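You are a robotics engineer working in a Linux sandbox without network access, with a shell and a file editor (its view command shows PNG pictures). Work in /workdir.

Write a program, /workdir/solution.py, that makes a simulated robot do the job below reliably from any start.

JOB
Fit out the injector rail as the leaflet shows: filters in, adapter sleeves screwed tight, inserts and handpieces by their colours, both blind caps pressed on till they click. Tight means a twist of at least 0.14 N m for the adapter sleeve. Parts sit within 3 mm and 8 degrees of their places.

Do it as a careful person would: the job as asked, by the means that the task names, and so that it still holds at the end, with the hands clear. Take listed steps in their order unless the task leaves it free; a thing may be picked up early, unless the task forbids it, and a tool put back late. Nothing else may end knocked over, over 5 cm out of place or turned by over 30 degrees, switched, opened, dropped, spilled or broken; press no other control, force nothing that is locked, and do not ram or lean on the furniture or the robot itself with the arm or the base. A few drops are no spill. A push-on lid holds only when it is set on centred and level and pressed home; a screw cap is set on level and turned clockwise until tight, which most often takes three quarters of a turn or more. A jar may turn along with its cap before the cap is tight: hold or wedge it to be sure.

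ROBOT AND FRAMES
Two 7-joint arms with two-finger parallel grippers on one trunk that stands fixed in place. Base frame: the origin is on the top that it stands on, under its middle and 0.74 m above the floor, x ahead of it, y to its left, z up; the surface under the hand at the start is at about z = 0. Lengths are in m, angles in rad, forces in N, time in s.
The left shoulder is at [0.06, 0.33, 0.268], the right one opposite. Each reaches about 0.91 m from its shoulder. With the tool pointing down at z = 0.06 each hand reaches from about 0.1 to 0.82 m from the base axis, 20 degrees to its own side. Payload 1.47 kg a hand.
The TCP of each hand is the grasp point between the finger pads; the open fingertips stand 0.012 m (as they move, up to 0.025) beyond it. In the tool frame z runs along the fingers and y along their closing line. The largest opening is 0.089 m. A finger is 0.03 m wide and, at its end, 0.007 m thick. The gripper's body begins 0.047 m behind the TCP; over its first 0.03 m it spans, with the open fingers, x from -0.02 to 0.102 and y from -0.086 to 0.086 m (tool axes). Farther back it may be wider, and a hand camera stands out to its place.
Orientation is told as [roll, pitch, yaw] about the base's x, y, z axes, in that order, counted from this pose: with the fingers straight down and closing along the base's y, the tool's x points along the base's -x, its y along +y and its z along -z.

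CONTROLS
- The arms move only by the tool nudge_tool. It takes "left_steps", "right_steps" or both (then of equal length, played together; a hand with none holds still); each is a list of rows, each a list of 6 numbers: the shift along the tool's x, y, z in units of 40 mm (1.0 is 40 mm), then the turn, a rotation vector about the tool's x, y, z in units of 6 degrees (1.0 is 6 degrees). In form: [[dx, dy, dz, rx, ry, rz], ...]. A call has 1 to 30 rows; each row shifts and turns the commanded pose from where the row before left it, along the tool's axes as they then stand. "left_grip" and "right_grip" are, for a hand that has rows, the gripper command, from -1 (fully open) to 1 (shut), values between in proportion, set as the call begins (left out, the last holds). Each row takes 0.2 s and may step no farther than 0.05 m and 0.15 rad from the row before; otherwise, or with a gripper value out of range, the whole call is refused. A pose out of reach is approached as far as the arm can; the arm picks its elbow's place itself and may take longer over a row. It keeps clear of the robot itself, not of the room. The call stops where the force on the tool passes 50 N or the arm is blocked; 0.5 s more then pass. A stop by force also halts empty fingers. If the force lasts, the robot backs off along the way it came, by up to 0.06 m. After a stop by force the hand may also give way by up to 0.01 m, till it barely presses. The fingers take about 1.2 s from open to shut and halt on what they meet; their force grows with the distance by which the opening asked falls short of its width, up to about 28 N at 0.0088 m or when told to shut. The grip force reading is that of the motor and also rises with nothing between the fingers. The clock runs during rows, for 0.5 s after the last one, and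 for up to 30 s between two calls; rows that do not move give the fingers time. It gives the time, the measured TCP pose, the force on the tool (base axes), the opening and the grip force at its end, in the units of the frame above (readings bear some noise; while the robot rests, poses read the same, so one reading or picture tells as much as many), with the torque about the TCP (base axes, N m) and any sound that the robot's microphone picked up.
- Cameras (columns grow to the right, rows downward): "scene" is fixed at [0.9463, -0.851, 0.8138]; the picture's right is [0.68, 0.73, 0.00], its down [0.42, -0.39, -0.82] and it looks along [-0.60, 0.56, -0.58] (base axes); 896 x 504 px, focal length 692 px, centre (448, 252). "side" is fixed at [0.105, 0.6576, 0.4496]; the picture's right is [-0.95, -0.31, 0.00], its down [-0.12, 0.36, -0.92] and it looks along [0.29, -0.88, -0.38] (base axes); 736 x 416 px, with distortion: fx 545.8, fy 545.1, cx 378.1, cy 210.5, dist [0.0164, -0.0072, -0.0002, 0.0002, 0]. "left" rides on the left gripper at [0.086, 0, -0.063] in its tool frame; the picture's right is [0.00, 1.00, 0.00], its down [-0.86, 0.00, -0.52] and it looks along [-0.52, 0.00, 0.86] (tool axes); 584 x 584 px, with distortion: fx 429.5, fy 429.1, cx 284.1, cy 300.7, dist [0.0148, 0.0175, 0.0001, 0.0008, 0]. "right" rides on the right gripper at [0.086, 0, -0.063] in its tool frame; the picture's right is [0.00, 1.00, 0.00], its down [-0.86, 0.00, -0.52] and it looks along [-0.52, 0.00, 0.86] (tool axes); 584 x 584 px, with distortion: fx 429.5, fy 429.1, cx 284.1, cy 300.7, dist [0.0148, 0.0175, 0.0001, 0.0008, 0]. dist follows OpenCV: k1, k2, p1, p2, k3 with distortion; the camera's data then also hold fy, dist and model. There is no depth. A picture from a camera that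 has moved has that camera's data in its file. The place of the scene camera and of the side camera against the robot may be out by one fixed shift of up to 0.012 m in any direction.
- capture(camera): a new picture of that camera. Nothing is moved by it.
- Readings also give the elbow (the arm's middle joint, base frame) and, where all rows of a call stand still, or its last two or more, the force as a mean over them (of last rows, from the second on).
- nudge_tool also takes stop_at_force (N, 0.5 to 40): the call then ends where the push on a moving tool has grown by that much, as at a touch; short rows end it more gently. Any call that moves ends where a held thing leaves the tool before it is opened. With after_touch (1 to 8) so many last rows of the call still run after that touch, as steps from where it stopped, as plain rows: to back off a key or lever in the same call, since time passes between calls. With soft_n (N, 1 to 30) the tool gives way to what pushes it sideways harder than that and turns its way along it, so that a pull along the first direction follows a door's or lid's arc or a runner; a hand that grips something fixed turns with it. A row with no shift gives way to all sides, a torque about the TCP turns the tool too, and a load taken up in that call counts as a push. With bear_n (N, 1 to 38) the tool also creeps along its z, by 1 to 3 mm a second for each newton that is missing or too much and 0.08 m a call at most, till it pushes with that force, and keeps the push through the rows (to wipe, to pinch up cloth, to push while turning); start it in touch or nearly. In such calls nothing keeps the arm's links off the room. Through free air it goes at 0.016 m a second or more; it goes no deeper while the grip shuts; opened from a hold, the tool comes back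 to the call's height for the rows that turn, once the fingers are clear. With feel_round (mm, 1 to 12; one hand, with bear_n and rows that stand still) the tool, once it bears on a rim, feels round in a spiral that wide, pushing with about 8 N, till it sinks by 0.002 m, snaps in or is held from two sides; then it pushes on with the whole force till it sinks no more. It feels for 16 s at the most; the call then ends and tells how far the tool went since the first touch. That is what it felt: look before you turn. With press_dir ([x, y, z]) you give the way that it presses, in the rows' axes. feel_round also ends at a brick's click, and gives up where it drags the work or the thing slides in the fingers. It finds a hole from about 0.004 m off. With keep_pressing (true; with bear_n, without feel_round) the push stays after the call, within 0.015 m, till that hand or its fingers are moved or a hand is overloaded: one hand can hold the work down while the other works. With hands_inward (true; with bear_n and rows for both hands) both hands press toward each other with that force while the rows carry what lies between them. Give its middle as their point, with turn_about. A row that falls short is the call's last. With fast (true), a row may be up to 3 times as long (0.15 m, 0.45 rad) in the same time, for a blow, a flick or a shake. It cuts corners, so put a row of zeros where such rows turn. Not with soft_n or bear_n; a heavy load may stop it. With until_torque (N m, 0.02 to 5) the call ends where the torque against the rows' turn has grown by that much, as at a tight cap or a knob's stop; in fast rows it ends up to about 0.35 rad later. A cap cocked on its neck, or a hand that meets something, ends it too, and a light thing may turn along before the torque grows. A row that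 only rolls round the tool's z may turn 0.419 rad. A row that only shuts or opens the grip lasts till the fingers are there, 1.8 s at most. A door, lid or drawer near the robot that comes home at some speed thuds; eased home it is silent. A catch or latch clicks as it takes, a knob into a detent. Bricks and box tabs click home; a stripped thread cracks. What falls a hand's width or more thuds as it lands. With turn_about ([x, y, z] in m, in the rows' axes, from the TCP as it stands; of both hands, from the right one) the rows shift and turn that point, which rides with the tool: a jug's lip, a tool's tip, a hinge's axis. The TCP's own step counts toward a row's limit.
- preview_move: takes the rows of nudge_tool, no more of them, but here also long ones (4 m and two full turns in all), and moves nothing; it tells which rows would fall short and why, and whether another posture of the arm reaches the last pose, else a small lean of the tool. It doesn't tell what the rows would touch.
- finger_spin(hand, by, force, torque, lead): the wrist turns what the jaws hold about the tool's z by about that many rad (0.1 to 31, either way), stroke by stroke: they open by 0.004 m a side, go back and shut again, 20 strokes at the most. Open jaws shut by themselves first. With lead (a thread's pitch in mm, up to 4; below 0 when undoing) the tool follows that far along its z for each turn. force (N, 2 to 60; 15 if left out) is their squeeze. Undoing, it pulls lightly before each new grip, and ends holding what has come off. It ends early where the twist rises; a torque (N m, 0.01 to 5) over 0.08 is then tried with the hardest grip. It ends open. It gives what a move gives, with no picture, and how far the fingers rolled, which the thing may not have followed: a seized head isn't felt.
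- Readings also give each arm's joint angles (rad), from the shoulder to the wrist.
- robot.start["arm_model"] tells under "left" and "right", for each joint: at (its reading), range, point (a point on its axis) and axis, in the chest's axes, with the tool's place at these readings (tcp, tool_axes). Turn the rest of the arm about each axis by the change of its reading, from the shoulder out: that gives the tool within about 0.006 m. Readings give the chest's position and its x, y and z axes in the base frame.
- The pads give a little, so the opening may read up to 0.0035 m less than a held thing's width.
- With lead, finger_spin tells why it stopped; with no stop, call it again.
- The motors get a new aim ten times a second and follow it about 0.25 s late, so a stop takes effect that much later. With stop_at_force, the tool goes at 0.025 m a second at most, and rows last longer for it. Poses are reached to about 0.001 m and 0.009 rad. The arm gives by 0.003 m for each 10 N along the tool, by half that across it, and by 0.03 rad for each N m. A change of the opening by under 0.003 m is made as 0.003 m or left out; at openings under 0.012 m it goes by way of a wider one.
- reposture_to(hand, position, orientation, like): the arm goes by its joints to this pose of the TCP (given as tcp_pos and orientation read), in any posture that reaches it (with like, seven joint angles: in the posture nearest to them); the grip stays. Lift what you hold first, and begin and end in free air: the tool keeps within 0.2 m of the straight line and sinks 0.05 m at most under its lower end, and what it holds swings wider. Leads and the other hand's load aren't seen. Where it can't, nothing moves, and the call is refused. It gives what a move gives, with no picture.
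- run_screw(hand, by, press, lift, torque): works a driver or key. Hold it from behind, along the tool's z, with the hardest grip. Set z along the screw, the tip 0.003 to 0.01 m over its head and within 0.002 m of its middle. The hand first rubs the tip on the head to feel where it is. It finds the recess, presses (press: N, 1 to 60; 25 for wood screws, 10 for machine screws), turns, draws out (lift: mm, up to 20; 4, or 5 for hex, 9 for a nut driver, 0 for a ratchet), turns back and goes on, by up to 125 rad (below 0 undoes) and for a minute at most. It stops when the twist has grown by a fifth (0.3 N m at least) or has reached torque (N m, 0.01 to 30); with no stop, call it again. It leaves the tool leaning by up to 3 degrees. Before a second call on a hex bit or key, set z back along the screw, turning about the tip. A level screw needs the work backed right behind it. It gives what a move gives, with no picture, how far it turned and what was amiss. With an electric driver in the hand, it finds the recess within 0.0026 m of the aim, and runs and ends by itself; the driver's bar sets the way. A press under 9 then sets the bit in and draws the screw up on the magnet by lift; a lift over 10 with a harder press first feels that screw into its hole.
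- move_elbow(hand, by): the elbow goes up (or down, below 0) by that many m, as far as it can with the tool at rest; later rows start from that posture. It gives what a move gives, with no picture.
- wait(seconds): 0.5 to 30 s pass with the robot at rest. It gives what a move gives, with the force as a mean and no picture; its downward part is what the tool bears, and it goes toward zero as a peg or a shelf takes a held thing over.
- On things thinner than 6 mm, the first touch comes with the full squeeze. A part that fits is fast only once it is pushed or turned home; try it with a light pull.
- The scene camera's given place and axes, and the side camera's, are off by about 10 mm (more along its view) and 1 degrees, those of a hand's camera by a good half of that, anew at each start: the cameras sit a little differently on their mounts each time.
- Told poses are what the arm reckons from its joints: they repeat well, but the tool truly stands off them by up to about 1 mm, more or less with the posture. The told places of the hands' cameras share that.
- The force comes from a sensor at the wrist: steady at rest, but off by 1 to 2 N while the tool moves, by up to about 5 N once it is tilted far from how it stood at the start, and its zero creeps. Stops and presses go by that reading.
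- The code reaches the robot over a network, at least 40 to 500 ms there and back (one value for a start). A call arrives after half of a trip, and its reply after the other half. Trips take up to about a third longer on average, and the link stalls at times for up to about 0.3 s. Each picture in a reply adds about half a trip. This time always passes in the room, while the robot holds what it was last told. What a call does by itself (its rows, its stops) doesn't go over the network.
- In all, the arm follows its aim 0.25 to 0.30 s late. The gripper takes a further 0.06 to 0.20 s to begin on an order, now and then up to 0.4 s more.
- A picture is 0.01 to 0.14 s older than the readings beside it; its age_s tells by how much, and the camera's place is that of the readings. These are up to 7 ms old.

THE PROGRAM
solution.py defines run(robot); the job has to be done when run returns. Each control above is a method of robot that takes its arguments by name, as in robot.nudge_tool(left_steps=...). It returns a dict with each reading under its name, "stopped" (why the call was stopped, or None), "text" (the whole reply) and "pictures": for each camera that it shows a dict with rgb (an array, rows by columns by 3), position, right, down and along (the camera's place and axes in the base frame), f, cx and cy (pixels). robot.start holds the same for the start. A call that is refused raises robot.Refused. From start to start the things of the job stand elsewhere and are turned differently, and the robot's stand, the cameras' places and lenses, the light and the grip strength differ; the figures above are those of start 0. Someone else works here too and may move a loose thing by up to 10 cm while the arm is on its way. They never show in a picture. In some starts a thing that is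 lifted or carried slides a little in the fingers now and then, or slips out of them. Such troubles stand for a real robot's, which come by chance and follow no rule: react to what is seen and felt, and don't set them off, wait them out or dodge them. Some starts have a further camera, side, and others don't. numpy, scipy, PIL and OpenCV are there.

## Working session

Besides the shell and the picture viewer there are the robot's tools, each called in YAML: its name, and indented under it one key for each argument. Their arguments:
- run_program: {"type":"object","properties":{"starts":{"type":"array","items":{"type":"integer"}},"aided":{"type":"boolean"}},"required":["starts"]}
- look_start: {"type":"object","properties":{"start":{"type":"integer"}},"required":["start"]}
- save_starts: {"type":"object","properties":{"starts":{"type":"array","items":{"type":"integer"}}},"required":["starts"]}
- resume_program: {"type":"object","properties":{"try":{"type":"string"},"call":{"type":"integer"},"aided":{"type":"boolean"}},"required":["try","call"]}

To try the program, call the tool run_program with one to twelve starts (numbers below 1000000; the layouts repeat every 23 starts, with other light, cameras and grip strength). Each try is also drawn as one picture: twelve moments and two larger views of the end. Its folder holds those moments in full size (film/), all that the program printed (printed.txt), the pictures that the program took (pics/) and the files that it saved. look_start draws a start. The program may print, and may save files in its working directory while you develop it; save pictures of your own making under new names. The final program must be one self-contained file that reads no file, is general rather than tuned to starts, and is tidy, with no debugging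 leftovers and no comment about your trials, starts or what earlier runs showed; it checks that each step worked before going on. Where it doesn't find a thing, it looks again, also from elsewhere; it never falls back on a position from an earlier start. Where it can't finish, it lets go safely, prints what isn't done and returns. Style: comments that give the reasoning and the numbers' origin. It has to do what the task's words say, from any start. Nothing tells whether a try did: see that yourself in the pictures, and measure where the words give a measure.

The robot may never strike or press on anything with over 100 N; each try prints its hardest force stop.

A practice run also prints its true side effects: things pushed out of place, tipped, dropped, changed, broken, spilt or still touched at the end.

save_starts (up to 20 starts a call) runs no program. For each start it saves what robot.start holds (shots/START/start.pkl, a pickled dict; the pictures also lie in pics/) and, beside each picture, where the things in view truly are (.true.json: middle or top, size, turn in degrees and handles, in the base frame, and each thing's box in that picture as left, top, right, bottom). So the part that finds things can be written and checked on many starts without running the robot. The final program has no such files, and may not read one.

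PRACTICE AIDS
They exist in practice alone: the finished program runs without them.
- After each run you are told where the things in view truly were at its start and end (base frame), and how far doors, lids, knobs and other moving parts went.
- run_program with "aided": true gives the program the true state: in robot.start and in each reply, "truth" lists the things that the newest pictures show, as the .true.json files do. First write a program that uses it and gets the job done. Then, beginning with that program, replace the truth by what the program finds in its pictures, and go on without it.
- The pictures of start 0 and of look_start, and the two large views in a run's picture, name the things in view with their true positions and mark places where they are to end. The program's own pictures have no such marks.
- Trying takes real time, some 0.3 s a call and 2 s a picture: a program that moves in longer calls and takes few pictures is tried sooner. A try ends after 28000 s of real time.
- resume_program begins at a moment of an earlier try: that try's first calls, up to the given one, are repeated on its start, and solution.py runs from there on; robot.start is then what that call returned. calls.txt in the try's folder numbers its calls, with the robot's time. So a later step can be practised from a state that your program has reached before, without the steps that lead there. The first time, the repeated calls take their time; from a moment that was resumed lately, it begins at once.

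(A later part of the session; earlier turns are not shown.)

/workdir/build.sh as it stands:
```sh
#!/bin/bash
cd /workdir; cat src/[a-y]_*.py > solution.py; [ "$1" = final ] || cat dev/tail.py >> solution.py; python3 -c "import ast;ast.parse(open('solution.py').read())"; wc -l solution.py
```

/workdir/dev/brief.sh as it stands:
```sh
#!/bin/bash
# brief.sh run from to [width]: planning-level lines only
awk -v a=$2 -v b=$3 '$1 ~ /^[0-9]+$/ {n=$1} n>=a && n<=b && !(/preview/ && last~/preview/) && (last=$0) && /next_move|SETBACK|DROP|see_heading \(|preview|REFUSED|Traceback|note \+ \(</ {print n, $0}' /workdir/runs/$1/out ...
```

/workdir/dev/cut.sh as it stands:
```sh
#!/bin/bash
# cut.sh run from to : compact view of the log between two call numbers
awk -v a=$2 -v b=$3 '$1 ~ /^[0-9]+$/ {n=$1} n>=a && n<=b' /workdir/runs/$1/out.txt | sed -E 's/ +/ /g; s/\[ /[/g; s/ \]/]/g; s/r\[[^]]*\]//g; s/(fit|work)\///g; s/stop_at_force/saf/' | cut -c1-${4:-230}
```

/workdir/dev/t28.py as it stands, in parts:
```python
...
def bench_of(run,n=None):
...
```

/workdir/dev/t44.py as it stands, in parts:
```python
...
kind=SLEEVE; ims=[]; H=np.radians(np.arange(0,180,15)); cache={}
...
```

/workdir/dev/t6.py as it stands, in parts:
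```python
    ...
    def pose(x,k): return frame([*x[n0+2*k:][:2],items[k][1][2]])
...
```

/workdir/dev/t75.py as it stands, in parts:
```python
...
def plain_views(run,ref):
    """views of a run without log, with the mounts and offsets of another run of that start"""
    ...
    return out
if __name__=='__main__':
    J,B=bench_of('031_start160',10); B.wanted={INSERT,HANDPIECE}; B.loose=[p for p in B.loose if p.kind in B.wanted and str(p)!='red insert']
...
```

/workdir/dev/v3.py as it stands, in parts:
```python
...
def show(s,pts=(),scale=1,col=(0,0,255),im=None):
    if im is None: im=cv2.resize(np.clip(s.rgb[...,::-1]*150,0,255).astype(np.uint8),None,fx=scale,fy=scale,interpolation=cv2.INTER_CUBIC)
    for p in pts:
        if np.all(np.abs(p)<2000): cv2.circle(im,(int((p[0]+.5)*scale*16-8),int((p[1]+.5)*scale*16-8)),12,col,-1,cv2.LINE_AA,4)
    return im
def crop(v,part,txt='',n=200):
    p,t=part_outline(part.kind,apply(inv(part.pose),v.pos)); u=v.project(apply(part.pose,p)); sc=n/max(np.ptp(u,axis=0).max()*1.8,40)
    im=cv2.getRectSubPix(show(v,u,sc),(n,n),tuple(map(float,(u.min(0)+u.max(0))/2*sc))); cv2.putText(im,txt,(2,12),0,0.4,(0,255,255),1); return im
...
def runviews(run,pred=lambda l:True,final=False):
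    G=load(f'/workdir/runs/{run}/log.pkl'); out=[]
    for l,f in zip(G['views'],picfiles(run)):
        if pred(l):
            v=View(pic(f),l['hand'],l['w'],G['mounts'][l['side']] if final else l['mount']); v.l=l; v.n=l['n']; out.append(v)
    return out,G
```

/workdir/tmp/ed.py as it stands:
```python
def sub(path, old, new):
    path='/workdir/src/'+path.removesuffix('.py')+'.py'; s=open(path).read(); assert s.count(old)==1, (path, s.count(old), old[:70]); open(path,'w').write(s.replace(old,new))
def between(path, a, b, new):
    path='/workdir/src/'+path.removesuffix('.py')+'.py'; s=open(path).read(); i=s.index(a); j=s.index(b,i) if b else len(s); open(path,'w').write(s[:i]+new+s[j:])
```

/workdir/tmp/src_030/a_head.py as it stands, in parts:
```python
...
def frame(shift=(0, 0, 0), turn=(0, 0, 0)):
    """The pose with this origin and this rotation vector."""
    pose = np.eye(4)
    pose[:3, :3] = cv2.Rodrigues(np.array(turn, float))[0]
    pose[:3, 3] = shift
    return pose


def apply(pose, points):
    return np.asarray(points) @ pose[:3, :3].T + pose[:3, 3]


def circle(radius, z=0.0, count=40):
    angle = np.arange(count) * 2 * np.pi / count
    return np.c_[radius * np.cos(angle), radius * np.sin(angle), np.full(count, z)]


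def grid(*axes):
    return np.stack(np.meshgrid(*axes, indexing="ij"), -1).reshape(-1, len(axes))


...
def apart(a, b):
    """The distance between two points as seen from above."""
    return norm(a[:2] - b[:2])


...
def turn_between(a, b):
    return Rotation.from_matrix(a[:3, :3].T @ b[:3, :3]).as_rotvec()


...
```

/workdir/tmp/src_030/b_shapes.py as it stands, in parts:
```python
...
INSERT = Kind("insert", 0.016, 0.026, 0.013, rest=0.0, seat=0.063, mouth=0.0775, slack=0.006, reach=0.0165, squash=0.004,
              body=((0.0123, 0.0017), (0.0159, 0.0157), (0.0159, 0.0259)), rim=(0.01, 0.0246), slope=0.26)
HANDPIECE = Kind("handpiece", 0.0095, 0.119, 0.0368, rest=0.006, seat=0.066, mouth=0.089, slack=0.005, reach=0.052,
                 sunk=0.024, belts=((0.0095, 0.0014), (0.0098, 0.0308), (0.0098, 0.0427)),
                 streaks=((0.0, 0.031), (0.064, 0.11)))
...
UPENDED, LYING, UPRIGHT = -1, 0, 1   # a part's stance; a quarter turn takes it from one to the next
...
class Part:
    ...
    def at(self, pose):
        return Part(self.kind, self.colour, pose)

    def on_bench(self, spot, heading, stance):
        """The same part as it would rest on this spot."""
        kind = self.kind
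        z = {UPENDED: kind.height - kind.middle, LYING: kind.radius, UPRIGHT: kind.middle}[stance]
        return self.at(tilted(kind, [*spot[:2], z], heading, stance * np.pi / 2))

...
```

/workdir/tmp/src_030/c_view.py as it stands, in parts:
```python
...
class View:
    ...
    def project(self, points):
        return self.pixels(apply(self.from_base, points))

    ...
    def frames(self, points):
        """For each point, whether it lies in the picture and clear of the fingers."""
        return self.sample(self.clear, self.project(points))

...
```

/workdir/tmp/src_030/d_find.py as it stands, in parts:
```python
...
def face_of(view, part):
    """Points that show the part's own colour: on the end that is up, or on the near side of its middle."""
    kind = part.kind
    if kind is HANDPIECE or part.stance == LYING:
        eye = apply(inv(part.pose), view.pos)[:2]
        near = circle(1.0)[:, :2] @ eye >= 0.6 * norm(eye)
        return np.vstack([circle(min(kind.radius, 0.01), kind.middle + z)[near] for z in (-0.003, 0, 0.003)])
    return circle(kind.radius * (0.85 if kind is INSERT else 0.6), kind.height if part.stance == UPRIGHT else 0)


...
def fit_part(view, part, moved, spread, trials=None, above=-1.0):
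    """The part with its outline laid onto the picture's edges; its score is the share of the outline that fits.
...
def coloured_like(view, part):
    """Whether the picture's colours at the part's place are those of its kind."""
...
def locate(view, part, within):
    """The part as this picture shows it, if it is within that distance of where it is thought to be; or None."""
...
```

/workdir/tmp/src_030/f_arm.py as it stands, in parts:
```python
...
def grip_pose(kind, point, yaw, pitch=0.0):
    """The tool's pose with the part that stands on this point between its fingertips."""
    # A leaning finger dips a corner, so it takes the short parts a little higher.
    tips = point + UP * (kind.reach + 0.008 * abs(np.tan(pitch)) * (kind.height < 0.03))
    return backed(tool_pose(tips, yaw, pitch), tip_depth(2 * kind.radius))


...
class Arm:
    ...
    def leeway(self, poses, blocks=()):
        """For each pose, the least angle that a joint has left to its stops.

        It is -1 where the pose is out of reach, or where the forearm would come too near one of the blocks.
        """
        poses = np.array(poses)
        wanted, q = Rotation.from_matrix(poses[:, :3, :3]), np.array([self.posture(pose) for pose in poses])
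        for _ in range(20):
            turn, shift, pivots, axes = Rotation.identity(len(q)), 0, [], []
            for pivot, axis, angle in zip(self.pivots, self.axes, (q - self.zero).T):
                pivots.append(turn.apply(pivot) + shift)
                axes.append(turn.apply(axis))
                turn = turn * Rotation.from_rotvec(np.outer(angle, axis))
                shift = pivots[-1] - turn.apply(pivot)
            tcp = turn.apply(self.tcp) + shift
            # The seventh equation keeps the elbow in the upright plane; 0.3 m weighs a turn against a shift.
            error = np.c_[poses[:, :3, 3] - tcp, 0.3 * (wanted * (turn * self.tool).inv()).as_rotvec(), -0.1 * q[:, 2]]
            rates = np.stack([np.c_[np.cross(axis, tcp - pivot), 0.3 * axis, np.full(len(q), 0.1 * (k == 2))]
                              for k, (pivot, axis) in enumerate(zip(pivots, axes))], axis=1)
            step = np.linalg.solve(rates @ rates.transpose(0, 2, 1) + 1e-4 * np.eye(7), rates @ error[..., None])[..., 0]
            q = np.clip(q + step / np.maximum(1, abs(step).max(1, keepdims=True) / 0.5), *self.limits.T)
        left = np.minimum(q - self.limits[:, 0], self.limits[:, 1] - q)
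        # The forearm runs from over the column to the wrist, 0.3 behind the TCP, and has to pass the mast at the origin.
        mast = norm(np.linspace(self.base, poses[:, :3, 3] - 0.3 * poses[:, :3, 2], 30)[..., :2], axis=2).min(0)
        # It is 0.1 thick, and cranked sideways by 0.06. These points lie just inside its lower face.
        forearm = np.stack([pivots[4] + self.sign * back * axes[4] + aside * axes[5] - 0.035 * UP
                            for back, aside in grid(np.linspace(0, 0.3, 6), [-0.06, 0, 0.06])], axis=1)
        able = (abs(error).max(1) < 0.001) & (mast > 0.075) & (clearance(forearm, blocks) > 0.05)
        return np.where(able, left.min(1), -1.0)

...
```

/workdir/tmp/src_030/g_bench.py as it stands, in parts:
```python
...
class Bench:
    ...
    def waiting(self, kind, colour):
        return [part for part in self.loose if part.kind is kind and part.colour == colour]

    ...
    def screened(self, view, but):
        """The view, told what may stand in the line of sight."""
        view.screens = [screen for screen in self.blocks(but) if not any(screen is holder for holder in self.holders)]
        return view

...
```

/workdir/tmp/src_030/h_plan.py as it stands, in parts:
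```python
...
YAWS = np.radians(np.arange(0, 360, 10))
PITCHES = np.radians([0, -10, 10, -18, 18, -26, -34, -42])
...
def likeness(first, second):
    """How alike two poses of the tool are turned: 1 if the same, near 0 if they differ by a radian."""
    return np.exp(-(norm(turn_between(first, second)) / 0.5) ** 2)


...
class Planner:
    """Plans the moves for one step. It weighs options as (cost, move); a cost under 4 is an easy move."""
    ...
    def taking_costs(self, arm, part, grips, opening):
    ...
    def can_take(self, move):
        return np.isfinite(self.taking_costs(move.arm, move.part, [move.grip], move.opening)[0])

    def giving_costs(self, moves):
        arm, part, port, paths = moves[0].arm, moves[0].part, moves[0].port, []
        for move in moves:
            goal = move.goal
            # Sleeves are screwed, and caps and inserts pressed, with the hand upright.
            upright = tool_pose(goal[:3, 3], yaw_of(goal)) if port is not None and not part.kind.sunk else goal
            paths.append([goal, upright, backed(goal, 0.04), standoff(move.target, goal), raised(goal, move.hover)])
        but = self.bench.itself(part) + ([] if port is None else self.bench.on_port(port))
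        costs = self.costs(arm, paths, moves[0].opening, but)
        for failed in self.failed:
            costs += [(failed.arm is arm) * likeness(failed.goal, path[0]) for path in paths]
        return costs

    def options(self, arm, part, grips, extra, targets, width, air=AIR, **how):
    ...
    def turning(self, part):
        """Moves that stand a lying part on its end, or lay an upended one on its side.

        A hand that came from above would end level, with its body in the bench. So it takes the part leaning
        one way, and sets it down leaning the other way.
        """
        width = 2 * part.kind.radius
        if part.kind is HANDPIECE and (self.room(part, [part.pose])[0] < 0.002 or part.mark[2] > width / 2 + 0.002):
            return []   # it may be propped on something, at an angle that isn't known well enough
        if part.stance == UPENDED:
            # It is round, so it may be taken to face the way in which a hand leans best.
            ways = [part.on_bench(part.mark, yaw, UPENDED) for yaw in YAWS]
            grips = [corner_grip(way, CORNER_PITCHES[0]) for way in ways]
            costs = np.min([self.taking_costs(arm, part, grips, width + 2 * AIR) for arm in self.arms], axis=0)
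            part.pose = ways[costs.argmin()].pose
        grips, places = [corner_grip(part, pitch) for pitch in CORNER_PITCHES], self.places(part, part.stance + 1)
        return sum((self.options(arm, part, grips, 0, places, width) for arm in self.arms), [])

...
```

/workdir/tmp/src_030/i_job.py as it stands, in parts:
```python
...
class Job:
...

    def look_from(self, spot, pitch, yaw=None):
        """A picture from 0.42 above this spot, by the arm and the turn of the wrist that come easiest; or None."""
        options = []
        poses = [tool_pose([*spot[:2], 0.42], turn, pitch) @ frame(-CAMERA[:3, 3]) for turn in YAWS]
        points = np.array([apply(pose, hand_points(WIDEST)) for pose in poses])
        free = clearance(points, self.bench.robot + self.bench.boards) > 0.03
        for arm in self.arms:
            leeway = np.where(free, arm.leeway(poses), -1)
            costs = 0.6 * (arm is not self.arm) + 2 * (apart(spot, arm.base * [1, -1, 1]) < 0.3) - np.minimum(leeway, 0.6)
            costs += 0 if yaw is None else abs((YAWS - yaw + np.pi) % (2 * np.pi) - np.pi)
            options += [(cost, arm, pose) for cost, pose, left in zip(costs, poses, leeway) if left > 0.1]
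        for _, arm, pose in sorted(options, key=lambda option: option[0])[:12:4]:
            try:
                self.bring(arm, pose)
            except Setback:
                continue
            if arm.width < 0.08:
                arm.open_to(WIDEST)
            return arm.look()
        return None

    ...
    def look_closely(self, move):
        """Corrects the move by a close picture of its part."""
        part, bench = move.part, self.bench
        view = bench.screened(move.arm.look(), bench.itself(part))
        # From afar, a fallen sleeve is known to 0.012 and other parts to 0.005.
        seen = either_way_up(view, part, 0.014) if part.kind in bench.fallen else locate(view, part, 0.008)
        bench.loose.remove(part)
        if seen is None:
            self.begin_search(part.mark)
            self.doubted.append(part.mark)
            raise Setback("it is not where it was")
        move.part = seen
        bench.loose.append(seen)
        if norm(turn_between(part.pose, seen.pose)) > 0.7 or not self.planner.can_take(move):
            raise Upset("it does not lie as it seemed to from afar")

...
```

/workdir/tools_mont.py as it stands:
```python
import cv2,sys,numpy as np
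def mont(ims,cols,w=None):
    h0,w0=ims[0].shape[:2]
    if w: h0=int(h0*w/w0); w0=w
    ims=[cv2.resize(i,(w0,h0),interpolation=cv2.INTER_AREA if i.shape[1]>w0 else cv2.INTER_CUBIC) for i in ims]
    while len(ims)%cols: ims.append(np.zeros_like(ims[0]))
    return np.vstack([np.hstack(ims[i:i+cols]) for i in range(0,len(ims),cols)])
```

```bash
cd /workdir/dev; cat > t77.py <<'E'
from t75 import *
J,B=bench_of('031_start160',10); part=B.waiting(INSERT,'red')[0]; part.pose[:2,3]=[0.0946,-0.0899]
P=Planner(J.arms,B,1)
for arm in J.arms:
  for pitch in PITCHES:
    c=P.taking_costs(arm,part,[grip_pose(INSERT,part.pos,part.heading+y,pitch) for y in YAWS],0.046)
    print(arm.side,round(np.degrees(pitch)),[(round(np.degrees(part.heading+y)),round(float(k),1)) for y,k in zip(YAWS,c) if np.isfinite(k)])
J,B=bench_of('031_start160',14); part=B.waiting(HANDPIECE,'red')[0]; P=Planner(J.arms,B,1)
print([(str(p),p.mark) for p in B.loose])
arm=J.arms[1]; c=P.taking_costs(arm,part,[grip_pose(HANDPIECE,part.pos,part.heading+y,0) for y in YAWS],0.033)
print([(round(np.degrees(part.heading+y)),round(float(k),1)) for y,k in zip(YAWS,c) if np.isfinite(k)])
ims=[]
for n,make in plain_views('030_start160','031_start160'):
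    if n in (640,649,658,668,677,686):
        v=B.screened(make(w=0.033),[part]); s=locate(v,part,0.008); print(n,s and (s.pos,s.score)); ims.append(crop(v,s or part,str(n),240))
cv2.imwrite('/workdir/tmp/m0.png',np.hstack(ims))
E
python3 t77.py
```

```text
left 0 []
left -10 []
left 10 []
left -18 []
left 18 []
left -26 []
left -34 []
left -42 []
right 0 []
right -10 []
right 10 []
right -18 []
right 18 []
right -26 []
right -34 [(15, 2.9)]
right -42 []
[('red handpiece', array([ 0.1375, -0.1224,  0.0428])), ('yellow handpiece', array([ 0.1007, -0.159 ,  0.0428])), ('blue handpiece', array([ 0.0639, -0.1955,  0.0428])), ('green handpiece', array([ 0.175 , -0.086 ,  0.0428]))]
[(-15, 4.0), (105, 4.2), (165, 4.0), (285, 4.2)]
640 (array([ 0.1387, -0.1227,  0.006 ]), 0.9047619047619048)
649 (array([ 0.1386, -0.1227,  0.006 ]), 0.875)
658 (array([ 0.1386, -0.1228,  0.006 ]), 0.8809523809523809)
668 (array([ 0.1387, -0.1229,  0.006 ]), 0.9)
677 (array([ 0.1385, -0.1227,  0.006 ]), 0.9047619047619048)
686 (array([ 0.1387, -0.1227,  0.006 ]), 0.925)
```

```bash
cd /workdir/tmp && cat > e6.py <<'E'
from ed import *
sub('i_job','''        if norm(turn_between(part.pose, seen.pose)) > 0.7 or not self.planner.can_take(move):
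''','''        as_planned = np.allclose(part.pose, seen.pose, atol=0.001)     # two close pictures differ by that much
        if norm(turn_between(part.pose, seen.pose)) > 0.7 or not (as_planned or self.planner.can_take(move)):
''')
sub('h_plan','''        for failed in self.failed:
            costs += [(failed.arm is arm) * likeness(failed.goal, path[0]) for path in paths]
''','''        for failed in self.failed:
            if failed.arm is arm:
                costs += [0.7 * (failed.port == port) + likeness(failed.goal, path[0]) for path in paths]
''')
sub('i_job','for _ in range(20):\n            parts','for _ in range(30):\n            parts')
E
python3 e6.py; cd ..; cat dev/drop.sh dev/dropper.py; dev/drop.sh 11 'dict(filter=0.25,sleeve=0.3,cap=0.4,insert=0.25,handpiece=0.25)'
```

```text
#!/bin/bash
# drop.sh SEED 'dict(filter=0.5,...)'
cd /workdir; ./build.sh >/dev/null; echo "SEED, DROP = $1, $2" >> solution.py; cat dev/dropper.py >> solution.py

# ---- practice only: lets go of parts in mid-carry, to exercise the recovery ----
_go, _attempt, _D = Arm.go, Job.attempt, dict(rng=None, move=None, seen=set())
def _attempt2(self, move):
    if _D['rng'] is None: _D['rng'] = np.random.default_rng([SEED, int(abs(self.arms[0].mount[0, 3]) * 1e7)])
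    key = move.part.kind.name, move.port
    _D['move'] = move if move.port is not None and key not in _D['seen'] else None
    return _attempt(self, move)
def _go2(self, *poses, **options):
    move = _D['move']
    if move and len(poses) > 10:
        _D['move'] = None; _D['seen'].add((move.part.kind.name, move.port))
        if _D['rng'].random() < DROP.get(move.part.kind.name, 0):
            k = int(_D['rng'].integers(1, len(poses) - 3)); _go(self, *poses[:k])
            self.move(*poses[k:k + 3], **{self.side + '_grip': 1 - 2 * (move.width + 0.006) / WIDEST})
            self.nudge([[0.0] * 6] * 3)
            log('DROP', move.part, k, self.pose[:3, 3]); print('DROP', move.part, 'call', self.robot.n)
            raise Setback('dropped')
    _go(self, *poses, **options)
Arm.go, Job.attempt = _go2, _attempt2
```

run_program:
  starts: [118,122,126,128]

```text
start 118: the program ran to its end; ended at 16520 s after 4460 calls; force stops 1, the hardest at 70 N; side effects: none; picture: runs/033_start118/film.png
truly, at the start (base frame, m): ceramic filter middle [0.395, 0.201, 0.016], turned -90.0 degrees; red insert middle [0.299, -0.383, 0.013], turned -89.0 degrees; red-banded handpiece middle [0.382, -0.389, 0.063], turned -180.0 degrees; ceramic filter middle [0.395, 0.157, 0.016], turned -90.0 degrees; blue insert middle [0.233, -0.336, 0.013], turned -114.0 degrees; blue-banded handpiece middle [0.382, -0.493, 0.066], turned -180.0 degrees; ceramic filter middle [0.395, 0.113, 0.016], turned -90.0 degrees; green insert middle [0.2, -0.396, 0.013], turned -80.0 degrees; green-banded handpiece middle [0.385, -0.337, 0.066], turned -180.0 degrees; ceramic filter middle [0.395, 0.069, 0.016], turned -90.0 degrees; yellow insert middle [0.24,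 -0.485, 0.013], turned -51.0 degrees; yellow-banded handpiece middle [0.382, -0.441, 0.06], turned -180.0 degrees; adapter sleeve middle [0.185, 0.144, 0.022], turned -96.0 degrees; adapter sleeve middle [0.247, 0.107, 0.022], turned -82.0 degrees; adapter sleeve middle [0.355, -0.011, 0.022], turned -78.0 degrees; adapter sleeve middle [0.313, 0.213, 0.022], turned -73.0 degrees
truly, at the end (base frame, m): ceramic filter middle [0.265, -0.17, 0.046], turned -90.0 degrees; red insert middle [0.265, -0.05, 0.076], turned -129.0 degrees; red-banded handpiece middle [0.302, -0.399, 0.008], turned -83.0 degrees; ceramic filter middle [0.265, -0.049, 0.046], turned -90.0 degrees; blue insert middle [0.406, -0.239, 0.013], turned -124.0 degrees; blue-banded handpiece middle [0.382, -0.493, 0.066], turned -180.0 degrees; ceramic filter middle [0.265, -0.11, 0.046], turned -90.0 degrees; green insert middle [0.314, -0.37, 0.015], turned 5.0 degrees; green-banded handpiece middle [0.385, -0.337, 0.066], turned -180.0 degrees; ceramic filter middle [0.265, -0.231, 0.046], turned 117.0 degrees; yellow insert middle [0.265, -0.23, 0.076], turned -70.0 degrees; yellow-banded handpiece middle [0.258, -0.423, 0.012], turned 103.0 degrees; adapter sleeve middle [0.265, -0.17, 0.056], turned -114.0 degrees; adapter sleeve middle [0.265, -0.05, 0.056], turned -79.0 degrees; adapter sleeve middle [0.265, -0.23, 0.056], turned 20.0 degrees; adapter sleeve middle [0.265, -0.11, 0.056], turned -71.0 degrees
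sert: the fingers did not close on it
green insert: the left arm can't reach all of the way
green insert: the left arm can't reach all of the way
green insert: the left arm can't reach all of the way
green insert: the left arm can't reach all of the way
green insert: the left arm can't reach all of the way
green insert: the left arm can't reach all of the way
green insert: the left arm can't reach all of the way
green insert: the left arm can't reach all of the way
green insert: the left arm can't reach all of the way
green insert: the right arm can't reach all of the way
green insert: the right arm can't reach all of the way
green insert: the left arm can't reach all of the way
green insert: the left arm can't reach all of the way
green insert: the right arm can't reach all of the way
DROP red handpiece call 3948
red handpiece: it slipped out of the fingers
red handpiece: the fingers met something on the way down
red handpiece: things have been moved
DROP yellow handpiece call 4016
yellow handpiece: it slipped out of the fingers
yellow handpiece: the fingers did not close on it
yellow handpiece: the fingers did not close on it
yellow handpiece: the fingers did not close on it
yellow handpiece: the fingers did not close on it
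yellow handpiece: it does not lie as it seemed to from afar
red handpiece: the fingers met something on the way down
red handpiece: the right arm can't reach all of the way
red handpiece: the fingers met something on the way down
red handpiece: the fingers met something on the way down
red handpiece: the right arm can't reach all of the way
red handpiece: it is not where it was
red handpiece: the fingers met something on the way down
red handpiece: the right arm can't reach all of the way
red handpiece: the fingers met something on the way down
red handpiece: it is not where it was
red handpiece: the fingers met something on the way down
red handpiece: the right arm can't reach all of the way
red handpiece: the fingers met something on the way down
red handpiece: the fingers met something on the way down
red handpiece: it is not where it was
yellow handpiece: the fingers did not close on it
yellow handpiece: the fingers did not close on it
yellow handpiece: things have been moved
Not done: the cap on port 6
Not done: the blue insert on port 3
Not done: the green insert on port 4
Not done: the red handpiece on port 2
Not done: the blue handpiece on port 3
Not done: the green handpiece on port 4
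Not done: the yellow handpiece on port 5

start 122: the program ran to its end; ended at 12138 s after 3499 calls; force stops 0; side effects: none; picture: runs/033_start122/film.png
truly, at the start (base frame, m): ceramic filter middle [0.395, 0.201, 0.016], turned -90.0 degrees; red insert middle [0.307, -0.4, 0.013], turned -111.0 degrees; red-banded handpiece middle [0.382, -0.389, 0.063], turned -180.0 degrees; ceramic filter middle [0.395, 0.156, 0.016], turned -79.0 degrees; blue insert middle [0.183, -0.381, 0.013], turned -99.0 degrees; blue-banded handpiece middle [0.382, -0.493, 0.066], turned 180.0 degrees; ceramic filter middle [0.395, 0.113, 0.016], turned -90.0 degrees; green insert middle [0.317, -0.46, 0.013], turned -111.0 degrees; green-banded handpiece middle [0.385, -0.337, 0.066], turned -180.0 degrees; ceramic filter middle [0.395, 0.069, 0.016], turned -90.0 degrees; yellow insert middle [0.16, -0.466, 0.013], turned -109.0 degrees; yellow-banded handpiece middle [0.382, -0.441, 0.06], turned -180.0 degrees; adapter sleeve middle [0.153, 0.021, 0.022], turned -85.0 degrees; adapter sleeve middle [0.207, 0.143, 0.022], turned -116.0 degrees; adapter sleeve middle [0.251, 0.058, 0.022], turned -71.0 degrees; adapter sleeve middle [0.326, 0.075, 0.022], turned -82.0 degrees
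truly, at the end (base frame, m): 
where it was
green insert: it is not where it was
green insert: it is not where it was
green insert: it is not where it was
green insert: it is not where it was
green insert: it is not where it was
green insert: it is not where it was
green insert: it is not where it was
green insert: it is not where it was
green insert: it is not where it was
green insert: it is not where it was
green insert: it is not where it was
green insert: it is not where it was
green insert: it is not where it was
green insert: it is not where it was
green insert: it is not where it was
green insert: it is not where it was
green insert: it is not where it was
green insert: it is not where it was
green insert: it is not where it was
green insert: it is not where it was
green insert: it is not where it was
green insert: it is not where it was
green insert: it is not where it was
green insert: it is not where it was
green insert: it is not where it was
green insert: it is not where it was
green insert: it is not where it was
green insert: it is not where it was
green insert: it is not where it was
green insert: it is not where it was
green insert: it is not where it was
green insert: it is not where it was
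green insert: it is not where it was
green insert: it is not where it was
green insert: it is not where it was
green insert: it is not where it was
green insert: it is not where it was
green insert: it is not where it was
green insert: it is not where it was
green insert: it is not where it was
green insert: it is not where it was
green insert: it is not where it was
green insert: it is not where it was
green insert: it is not where it was
green insert: it is not where it was
green insert: it is not where it was
red handpiece: it does not lie as it seemed to from afar
DROP blue handpiece call 3335
blue handpiece: it slipped out of the fingers
blue handpiece: it does not lie as it seemed to from afar
blue handpiece: the fingers did not close on it
blue handpiece: things have been moved
blue handpiece: the fingers did not close on it
blue handpiece: the fingers did not close on it
blue handpiece: the fingers did not close on it
blue handpiece: the fingers did not close on it
blue handpiece: it does not lie as it seemed to from afar
Not done: the filter on port 5
Not done: the sleeve on port 5
Not done: the green insert on port 4
Not done: the yellow insert on port 5
Not done: the blue handpiece on port 3
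Not done: the green handpiece on port 4
Not done: the yellow handpiece on port 5

start 126: the program ran to its end; ended at 1967 s after 787 calls; force stops 0; side effects: none; picture: runs/033_start126/film.png
truly, at the start (base frame, m): ceramic filter middle [0.395, 0.2, 0.016], turned -89.0 degrees; red insert middle [0.177, -0.319, 0.013], turned -104.0 degrees; red-banded handpiece middle [0.382, -0.389, 0.063], turned -180.0 degrees; ceramic filter middle [0.395, 0.157, 0.016], turned -90.0 degrees; blue insert middle [0.21, -0.387, 0.013], turned -74.0 degrees; blue-banded handpiece middle [0.382, -0.493, 0.066], turned 180.0 degrees; ceramic filter middle [0.395, 0.113, 0.016], turned -90.0 degrees; green insert middle [0.323, -0.432, 0.013], turned -104.0 degrees; green-banded handpiece middle [0.385, -0.337, 0.066], turned -180.0 degrees; ceramic filter middle [0.395, 0.069, 0.016], turned -90.0 degrees; yellow insert middle [0.221, -0.471, 0.013], turned -121.0 degrees; yellow-banded handpiece middle [0.382, -0.441, 0.06], turned -180.0 degrees; adapter sleeve middle [0.169, 0.062, 0.022], turned -90.0 degrees; adapter sleeve middle [0.242, 0.157, 0.022], turned -62.0 degrees; adapter sleeve middle [0.351, 0.0, 0.022], turned -59.0 degrees; adapter sleeve middle [0.313, 0.074, 0.022], turned -103.0 degrees
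truly, at the end (base frame, m): ceramic filter middle [0.266, -0.23, 0.046], turned -108.0 degrees; red insert middle [0.265, -0.05, 0.076], turned -95.0 degrees; red-banded handpiece middle [0.261, -0.05, 0.122], turned 177.0 degrees; ceramic filter middle [0.265, -0.169, 0.046], turned -90.0 degrees; blue insert middle [0.265, -0.11, 0.076], turned -73.0 degrees; blue-banded handpiece middle [0.262, -0.11, 0.125], turned -180.0 degrees; ceramic filter middle [0.265, -0.109, 0.046], turned -90.0 degrees; green insert middle [0.265, -0.171, 0.076], turned -63.0 degrees; green-banded handpiece middle [0.265, -0.17, 0.125], turned 180.0 degrees; ceramic filter middle [0.265, -0.049, 0.046], turned -90.0 degrees; yellow insert middle [0.266, -0.23, 0.076], turned 177.0 degrees; yellow-banded handpiece middle [0.263, -0.23, 0.119], turned 180.0 degrees; adapter sleeve middle [0.265, -0.17, 0.056], turned -83.0 degrees; adapter sleeve middle [0.265, -0.23, 0.056], turned -62.0 degrees; adapter sleeve middle [0.265, -0.05, 0.056], turned -53.0 degrees; adapter sleeve middle [0.265, -0.11, 0.056], turned -95.0 degrees
sleeve: it is not where it was
DROP cap call 285
cap: it slipped out of the fingers
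cap: it does not lie as it seemed to from afar
DROP yellow insert call 513
yellow insert: it slipped out of the fingers
yellow insert: it does not lie as it seemed to from afar
yellow insert: the left arm can't reach all of the way
yellow insert: the left arm can't reach all of the way
DROP red handpiece call 646
red handpiece: it slipped out of the fingers

start 128: the program ran to its end; ended at 2097 s after 870 calls; force stops 0; side effects: none; picture: runs/033_start128/film.png
truly, at the start (base frame, m): ceramic filter middle [0.395, 0.201, 0.016], turned -90.0 degrees; red insert middle [0.304, -0.364, 0.013], turned -58.0 degrees; red-banded handpiece middle [0.382, -0.389, 0.063], turned -180.0 degrees; ceramic filter middle [0.395, 0.157, 0.016], turned -90.0 degrees; blue insert middle [0.195, -0.295, 0.013], turned -128.0 degrees; blue-banded handpiece middle [0.382, -0.493, 0.066], turned 180.0 degrees; ceramic filter middle [0.395, 0.113, 0.016], turned -90.0 degrees; green insert middle [0.183, -0.358, 0.013], turned -125.0 degrees; green-banded handpiece middle [0.385, -0.337, 0.066], turned -180.0 degrees; ceramic filter middle [0.395, 0.069, 0.016], turned -90.0 degrees; yellow insert middle [0.134, -0.419, 0.013], turned -92.0 degrees; yellow-banded handpiece middle [0.382, -0.441, 0.06], turned -180.0 degrees; adapter sleeve middle [0.154, 0.086, 0.022], turned -111.0 degrees; adapter sleeve middle [0.266, 0.111, 0.022], turned -112.0 degrees; adapter sleeve middle [0.389, -0.032, 0.022], turned -54.0 degrees; adapter sleeve middle [0.335, 0.217, 0.022], turned -81.0 degrees
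truly, at the end (base frame, m): ceramic filter middle [0.265, -0.17, 0.046], turned -90.0 degrees; red insert middle [0.265, -0.05, 0.076], turned -58.0 degrees; red-banded handpiece middle [0.261, -0.049, 0.122], turned -180.0 degrees; ceramic filter middle [0.265, -0.11, 0.046], turned -90.0 degrees; blue insert middle [0.265, -0.11, 0.076], turned -66.0 degrees; blue-banded handpiece middle [0.262, -0.109, 0.125], turned 180.0 degrees; ceramic filter middle [0.265, -0.05, 0.046], turned -90.0 degrees; green insert middle [0.264, -0.17, 0.076], turned -63.0 degrees; green-banded handpiece middle [0.264, -0.17, 0.125], turned -161.0 degrees; ceramic filter middle [0.265, -0.229, 0.046], turned 101.0 degrees; yellow insert middle [0.265, -0.23, 0.076], turned 87.0 degrees; yellow-banded handpiece middle [0.262, -0.23, 0.119], turned -180.0 degrees; adapter sleeve middle [0.265, -0.11, 0.056], turned -129.0 degrees; adapter sleeve middle [0.265, -0.05, 0.056], turned -111.0 degrees; adapter sleeve middle [0.265, -0.17, 0.056], turned 62.0 degrees; adapter sleeve middle [0.265, -0.23, 0.056], turned 137.0 degrees
DROP filter call 63
filter: it slipped out of the fingers
DROP sleeve call 203
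sleeve: it slipped out of the fingers
DROP sleeve call 260
sleeve: it slipped out of the fingers
DROP sleeve call 334
sleeve: it slipped out of the fingers
DROP cap call 457
cap: it slipped out of the fingers
DROP yellow insert call 620
yellow insert: it slipped out of the fingers
yellow insert: it slipped out of the fingers
blue handpiece: it is not where it was
DROP green handpiece call 764
green handpiece: it slipped out of the fingers
```

```bash
cd /workdir && ./build.sh final; for r in 118 122; do echo == $r; awk '$1 ~ /^[0-9]+$/ {n=$1} /^DROP/ || /^ +fit \(/ {print n, $0}' runs/033_start$r/out.txt | sed -E 's/ +/ /g; s/-> None//' | tr '\n' ';' | cut -c1-1500; echo; done; grep -a "50 N\|passed" runs/033_start118/out.txt | sed -E 's/ +/ /g' | cut -c1-220
```

```text
1945 solution.py
== 118
68 fit ( filter 1)  4.0s;87 fit ( filter 2)  3.5s;101 DROP filter 10 [ 0.3339 -0.0706 0.1417];133 fit ( filter 3)  8.8s;199 fit ( filter 4)  14.1s;213 DROP sleeve 5 [ 0.3259 -0.0216 0.1513];256 fit ( sleeve 1)  13.2s;286 fit ( sleeve 2)  3.4s;317 fit ( sleeve 3)  2.9s;394 fit ( sleeve 4)  18.9s;424 fit ( cap 0)  4.3s;438 DROP cap 17 [ 0.2716 -0.2771 0.1312];526 fit ( cap 5)  127.0s;558 fit ( cap 5)  104.8s;584 fit ( insert red 1)  4.1s;598 DROP blue insert 15 [ 0.2816 -0.1553 0.1745];1789 fit ( insert blue 2)  2356.2s;1804 DROP green insert 9 [ 0.2932 -0.3092 0.175 ];2281 fit ( insert green 3)  478.9s;2309 fit ( insert yellow 4)  3.8s;3519 fit ( insert blue 2)  2319.5s;3935 fit ( insert green 3)  398.6s;3948 DROP red handpiece 2 [ 0.3932 -0.3353 0.2503];4003 fit ( handpiece red 1)  40.7s;4016 DROP yellow handpiece 1 [ 0.3801 -0.4116 0.2503];4114 fit ( handpiece yellow 4)  40.2s;4398 fit ( handpiece red 1)  246.0s;4457 fit ( handpiece yellow 4)  43.0s;

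== 122
63 DROP filter 6 [0.349 0.0559 0.1413];125 fit ( filter 1)  46.5s;181 fit ( filter 2)  44.0s;233 fit ( filter 3)  43.1s;267 fit ( filter 4)  39.0s;299 fit ( filter 4)  38.8s;328 fit ( sleeve 1)  4.0s;342 DROP sleeve 5 [ 0.1974 -0.0144 0.151 ];386 fit ( sleeve 2)  11.0s;400 DROP sleeve 3 [0.2618 0.0151 0.1511];469 fit ( sleeve 3)  18.5s;483 DROP cap 1 [ 0.386 -0.106 0.1323];522 fit ( cap 0)  17.3s;537 DROP cap 11 [ 0.303 -0.262 0.1324];633 fit ( cap 5)  34.7s;665 fit ( insert red 1)  3.6s;679 DROP blue insert 13 [ 0.3012 -0.222 0.1753];788 fit ( insert blue 2)  35.0s;802 DROP green insert 15 [ 0.3002 -0.217 0.2035];2030 fit ( insert green 3)  2230.4s;3292 fit ( insert green 3)  2244.8s;3321 fit ( handpiece red 1)  5.4s;3335 DROP blue handpiece 11 [ 0.3708 -0.2328 0.2505];3461 fit ( handpiece blue 2)  55.9s;3495 fit ( handpiece blue 2)  26.5s;

3977 15153s r transfer/take [ 0.3822 -0.3565 0.1499] w 0.0352 0.2 F [-0.1 0.7 4.5] q7 -0.1 stopped in row 3 (right hand): the force on the tool passed its limit at 70 N (the readings are from after the stop); the command
```

```bash
cd /workdir && dev/brief.sh 033_start118 598 760 170 | head -14; echo; dev/brief.sh 033_start122 802 930 170 | head -12; echo;  dev/brief.sh 033_start122 3335 3420 170 | head -10; dev/cut.sh 033_start122 3335 3461 150 | grep "grip': 1.0" | head -5;  dev/cut.sh 033_start118 4016 4114 150 | grep "grip': 1.0" | head -4
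```

```text
598 DROP blue insert 15 [0.281 -0.155 0.174]
600 transfer SETBACK it slipped out of the fingers
612 note + (<blue insert [0.451 -0.228 0.016] 1.00 ~h-147 t15>) - () 10.4s
612 Move(left <blue insert [0.451 -0.228 0.016] 1.00 ~h-147 t15> y42p2r-32 -> <blue insert [0.401 -0.228 0.016] ~h-147 t15> y42p2r-32 w 0.032 hover0) 1.9s
625 Move(right <blue insert [0.401 -0.228 0.016] ~h-147 t15> y-147p0r-0 -> <blue insert [0.384 -0.139 0.016] ~h80 t0> y80p15r-0 w 0.032) 2.0s
629 note + (<cap [0.235 -0.304 0.] 0.77>) - () 1.8s
635 take SETBACK it is not where it was
639 note + (<blue insert [0.405 -0.239 0.013] 1.00 ^h-0 t-90>) - () 10.4s
670 Move(left <blue insert [0.405 -0.239 0.013] 1.00 ^h80 t-90> y80p52r-0 -> <blue insert [0.384 -0.059 0.016] ~h80 t0> y80p-38r-0 w 0.032) 0.8s
679 take SETBACK it is not where it was
683 note + (<blue insert [0.406 -0.238 0.013] 1.00 ^h-0 t-90>) - () 10.6s
714 Move(left <blue insert [0.406 -0.238 0.013] 1.00 ^h100 t-90> y-80p-35r0 -> <blue insert [0.384 -0.059 0.016] ~h80 t0> y-100p55r-0 w 0.032) 0.8s
723 take SETBACK it is not where it was
727 note + (<blue insert [0.406 -0.238 0.013] 1.00 ^h-0 t-90>) - () 10.1s

802 DROP green insert 15 [0.300 -0.217 0.203]
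804 transfer SETBACK it slipped out of the fingers
816 note + (<green insert [0.332 -0.107 0.] 0.55>) - () 11.2s
816 Move(right <green insert [0.332 -0.107 0.] 0.55> y-140p0r0 -> <green insert [0.264 -0.170 0.063]> y-140p0r0 w 0.032) 0.3s
824 take SETBACK it is not where it was
828 note + (<green insert [0.334 -0.104 0.013] 1.00 ^h-0 t-90>) - () 11.9s
859 Move(left <green insert [0.334 -0.104 0.013] 1.00 ^h50 t-90> y50p52r-0 -> <green insert [0.365 -0.099 0.016] ~h80 t0> y80p-38r-0 w 0.032) 0.8s
868 take SETBACK it is not where it was
872 note + (<green insert [0.336 -0.103 0.013] 1.00 ^h-0 t-90>) - () 10.9s
903 Move(right <green insert [0.336 -0.103 0.013] 1.00 ^h70 t-90> y-110p-35r-0 -> <green insert [0.184 0.099 0.016] ~h80 t0> y-100p55r0 w 0.032) 0.8s
911 take SETBACK it is not where it was
915 note + (<green insert [0.334 -0.104 0.013] 1.00 ^h-0 t-90>) - () 10.4s

3335 DROP blue handpiece 11 [0.370 -0.232 0.250]
3337 transfer SETBACK it slipped out of the fingers
3346 note + (<green insert [0.334 -0.107 0.] 0.48> <blue handpiece [0.430 -0.22995] 0.52 ~h86 t0>) - () 1.8s
3346 Move(left <blue handpiece [0.430 -0.22995] 0.52 ~h86 t0> y-94p-35r-0 -> <blue handpiece [0.405 -0.139 0.] h-80 t90> y100p55r0 w 0.019) 1.4s
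3355 take SETBACK it does not lie as it seemed to from afar
3355 Move(right <blue handpiece [0.437 -0.22795] 0.77 ~h84 t0> y-96p0r33 -> <blue handpiece [0.393 -0.20295] ~h84 t0> y-96p0r33 w 0.019 hover0) 1.2s
3368 take SETBACK the fingers did not close on it
3368 transfer SETBACK the fingers did not close on it
3368 Move(left <blue handpiece [0.434 -0.22895] 0.93 ~h85 t0> y85p-0r-33 -> <blue handpiece [0.384 -0.22895] ~h85 t0> y85p-0r-33 w 0.019 hover0) 1.1s
3372 note + (<blue handpiece [0.441 -0.239] 0.73 ~h86 t0>) - (<blue handpiece [0.434 -0.22895] 0.93 ~h85 t0>) 1.9s
3336 11698s r attempt/transfer/open_to {'right_grip': 1.0} [0.3708 -0.2329 0.2505] w 0.0 19.9 F [-0.8 -2.3 -0.6] q7 0.6 
3366 11768s r transfer/take/open_to {'right_grip': 1.0} [0.4217 -0.2107 0.0358] w 0.0 17.5 F [-2.4 -1.8 5.4] q7 0.8 
3381 11806s l transfer/take/open_to {'left_grip': 1.0} [0.4259 -0.2139 0.0366] w 0.0 18.3 F [-5. 1.3 5.7] q7 0.1 
3394 11840s r transfer/take/open_to {'right_grip': 1.0} [0.4279 -0.2295 0.0364] w 0.0 18.0 F [-2.5 -1.8 5.7] q7 0.9 
3438 11972s r transfer/take/open_to {'right_grip': 1.0} [0.4318 -0.213 0.0359] w 0.0 17.6 F [-2.1 -1.9 6.4] q7 -0.3 
4017 15267s r attempt/transfer/open_to {'right_grip': 1.0} [0.3801 -0.4116 0.2502] w 0.0 21.4 F [-0.1 0.4 1.4] q7 -0.8 
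4038 15319s r transfer/take/open_to {'right_grip': 1.0} [0.2812 -0.4705 0.0371] w 0.0 21.9 F [1. -2.1 13.] q7 1.7 
4050 15347s r transfer/take/open_to {'right_grip': 1.0} [0.2814 -0.4696 0.0376] w 0.0 21.7 F [0.5 -2.8 13.2] q7 1.7 
4062 15378s r transfer/take/open_to {'right_grip': 1.0} [0.2962 -0.46 0.0372] w 0.0 22.0 F [0.7 -2.2 11.4] q7 -1.5 
```

```bash
cd /workdir/dev && cat > t78.py <<'E'
from v3 import *
ims=[]
for run,col,xy,lo,hi in (('033_start118','blue',[0.406,-0.239],670,900),('033_start122','green',[0.3345,-0.104],820,1060)):
    V,G=runviews(run,lambda l:lo<l['n']<hi and 'look_closely' in l['who'])
    part=Part(INSERT,col,np.eye(4)).on_bench(np.array(xy),0,UPENDED)
    for v in V[:6]:
        span=np.linspace(-0.014,0.014,29)
        s=fit_part(v,part,lambda x: frame([*x, 0]) @ part.pose, [0.01, 0.01], grid(span, span))
        face=apply(s.pose,face_of(v,s))
        print(v.n,s.mark,round(s.score,2),coloured_like(v,s),v.at(v.colours[col],face).mean())
        im=crop(v,s,f'{v.n} {s.score:.2f}',240); ims.append(im)
while len(ims)%6: ims.append(ims[0]*0)
cv2.imwrite('/workdir/tmp/m0.png',np.vstack([np.hstack(ims[i:i+6]) for i in range(0,len(ims),6)]))
E
python3 t78.py
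```

```text
678 [ 0.4075 -0.2356  0.013 ] 0.22 True 0.825
722 [ 0.406  -0.2386  0.013 ] 0.72 False 0.35
765 [ 0.4059 -0.2392  0.013 ] 1.0 False 0.4
808 [ 0.4046 -0.2331  0.013 ] 0.16 True 0.975
851 [ 0.4057 -0.2389  0.013 ] 0.98 False 0.375
894 [ 0.4031 -0.2366  0.013 ] 0.16 True 0.875
823 [ 0.3344 -0.1034  0.013 ] 0.96 False 0.4
867 [ 0.3383 -0.0989  0.013 ] 0.16 True 1.0
910 [ 0.3341 -0.1038  0.013 ] 0.68 False 0.325
953 [ 0.3362 -0.0979  0.013 ] 0.14 True 0.875
996 [ 0.3344 -0.1035  0.013 ] 0.98 False 0.35
1039 [ 0.3351 -0.1031  0.013 ] 1.0 False 0.375
```

View /workdir/tmp/m0.png

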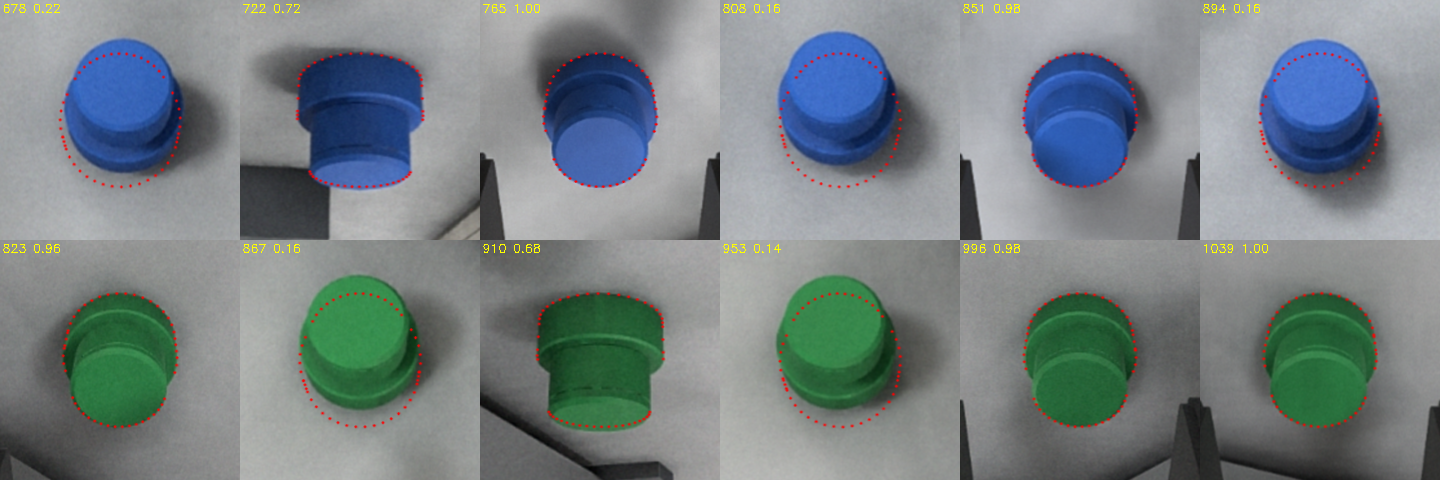

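```bash
cd /workdir/tmp && cat > e7.py <<'E'
from ed import *
sub('d_find','''    return circle(kind.radius * (0.85 if kind is INSERT else 0.6), kind.height if part.stance == UPRIGHT else 0)
''','''    if part.stance == UPENDED:
        return circle(0.6 * kind.radius, 0.002)
    return circle(kind.radius * (0.85 if kind is INSERT else 0.6), kind.height)
''')
E
python3 e7.py; cd ../dev; ./brief.sh 033_start118 4016 4052 190 | grep -v SETBACK; ./brief.sh 033_start118 1804 1990 190 | grep -v "transfer SETB" | head -12; cat > t79.py <<'E'
from v3 import *
ims=[]
def around(run,lo,hi,pt,who,k=1,size=0.14):
    V,G=runviews(run,lambda l:lo<l['n']<hi and who in l['who'])
    V=[v for v in V if v.frames(np.array([pt]))[0]]
    V.sort(key=lambda v:apart(v.pos,np.array(pt)))
    for v in V[:k]:
        u=v.project(np.array(pt)); sc=330/(size/norm(v.pos-pt)*430)
        im=cv2.getRectSubPix(show(v,[u],sc),(330,330),tuple(map(float,u*sc))); cv2.putText(im,f'{run[-3:]} {v.n}',(2,12),0,0.4,(0,255,255),1); ims.append(im)
def out(w=4):
    while len(ims)%w: ims.append(ims[0]*0)
    cv2.imwrite('/workdir/tmp/m0.png',np.vstack([np.hstack(ims[i:i+w]) for i in range(0,len(ims),w)]))
if __name__=='__main__':
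    around('033_start118',4016,4040,[0.27,-0.45,0.01],'look_closely')
    around('033_start118',3948,3977,[0.385,-0.37,0.03],'look_closely',size=0.18)
    around('033_start118',440,526,[0.235,-0.304,0.01],'look_from',2)
    around('033_start118',1900,2000,[0.314,-0.37,0.015],'look_from')
    around('033_start122',63,110,[0.36,0.05,0.01],'look_from',2,size=0.3)
    around('033_start122',3356,3368,[0.437,-0.22,0.01],'look_closely',size=0.18)
    out()
E
python3 t79.py
```

```text
4016 DROP yellow handpiece 1 [0.380 -0.411 0.250]
4029 note + (<red handpiece [0.324 -0.40095] 0.83 ~h-157 t0> <yellow handpiece [0.283 -0.44595] 0.65 ~h-148 t0> <blue insert [0.405 -0.243 0.] 0.49>) - (<green insert [0.328 -0.399 0.016] 0.
4029 Move(right <yellow handpiece [0.283 -0.44595] 0.65 ~h-148 t0> y32p0r33 -> <yellow handpiece [0.283 -0.49595] ~h-148 t0> y32p0r33 w 0.019 hover0) 0.6s
4040 Move(right <yellow handpiece [0.283 -0.44495] 0.93 ~h-147 t0> y33p0r33 -> <yellow handpiece [0.283 -0.49495] ~h-147 t0> y33p0r33 w 0.019 hover0) 0.7s
4052 Move(right <yellow handpiece [0.283 -0.44395] 0.95 ~h-147 t0> y-147p-0r-33 -> <yellow handpiece [0.298 -0.46995] ~h-147 t0> y-147p-0r-33 w 0.019 hover0) 0.6s
1804 DROP green insert 9 [0.293 -0.309 0.175]
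1818 note + (<blue insert [0.401 -0.241 0.] 0.52> <green insert [0.328 -0.402 0.016] 0.67 ~h-44 t15>) - () 9.2s
1818 Move(right <green insert [0.328 -0.402 0.016] 0.67 ~h-44 t15> y-44p-20r-0 -> <green insert [0.364 -0.139 0.016] ~h80 t0> y80p-5r0 w 0.032) 1.7s
1829 take SETBACK the fingers did not close on it
1829 Move(left <green insert [0.327 -0.401 0.016] 0.96 ~h-42 t15> y138p35r0 -> <green insert [0.384 -0.059 0.016] ~h80 t0> y-100p20r0 w 0.032) 1.7s
1834 1834 preview left hand would fall short: row 1, 2, 3, 4 (row 1: the arm would meet the other arm; short by 0.023 m and 0.0 rad; another posture of the arm reaches the last pose)
1839 take SETBACK the left arm can't reach all of the way
1839 Move(right <green insert [0.327 -0.401 0.016] 0.96 ~h-42 t15> y138p35r0 -> <green insert [0.384 -0.059 0.016] ~h80 t0> y-100p20r0 w 0.032) 2.0s
1843 1843 preview right hand would fall short: row 1, 2, 3, 4, 5 (row 1: joint 2, 4 at its end (1 is at the shoulder); short by 0.06 m and 0.0 rad; another posture of the arm reaches the las
1848 take SETBACK the right arm can't reach all of the way
1855 note + (<blue insert [0.404 -0.236 0.] 0.50>) - (<blue insert [0.401 -0.241 0.] 0.52>) 4.8s
1862 1862 reposture_to search/look_from/bring/reposture REFUSED it found no way there; nothing moved
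```

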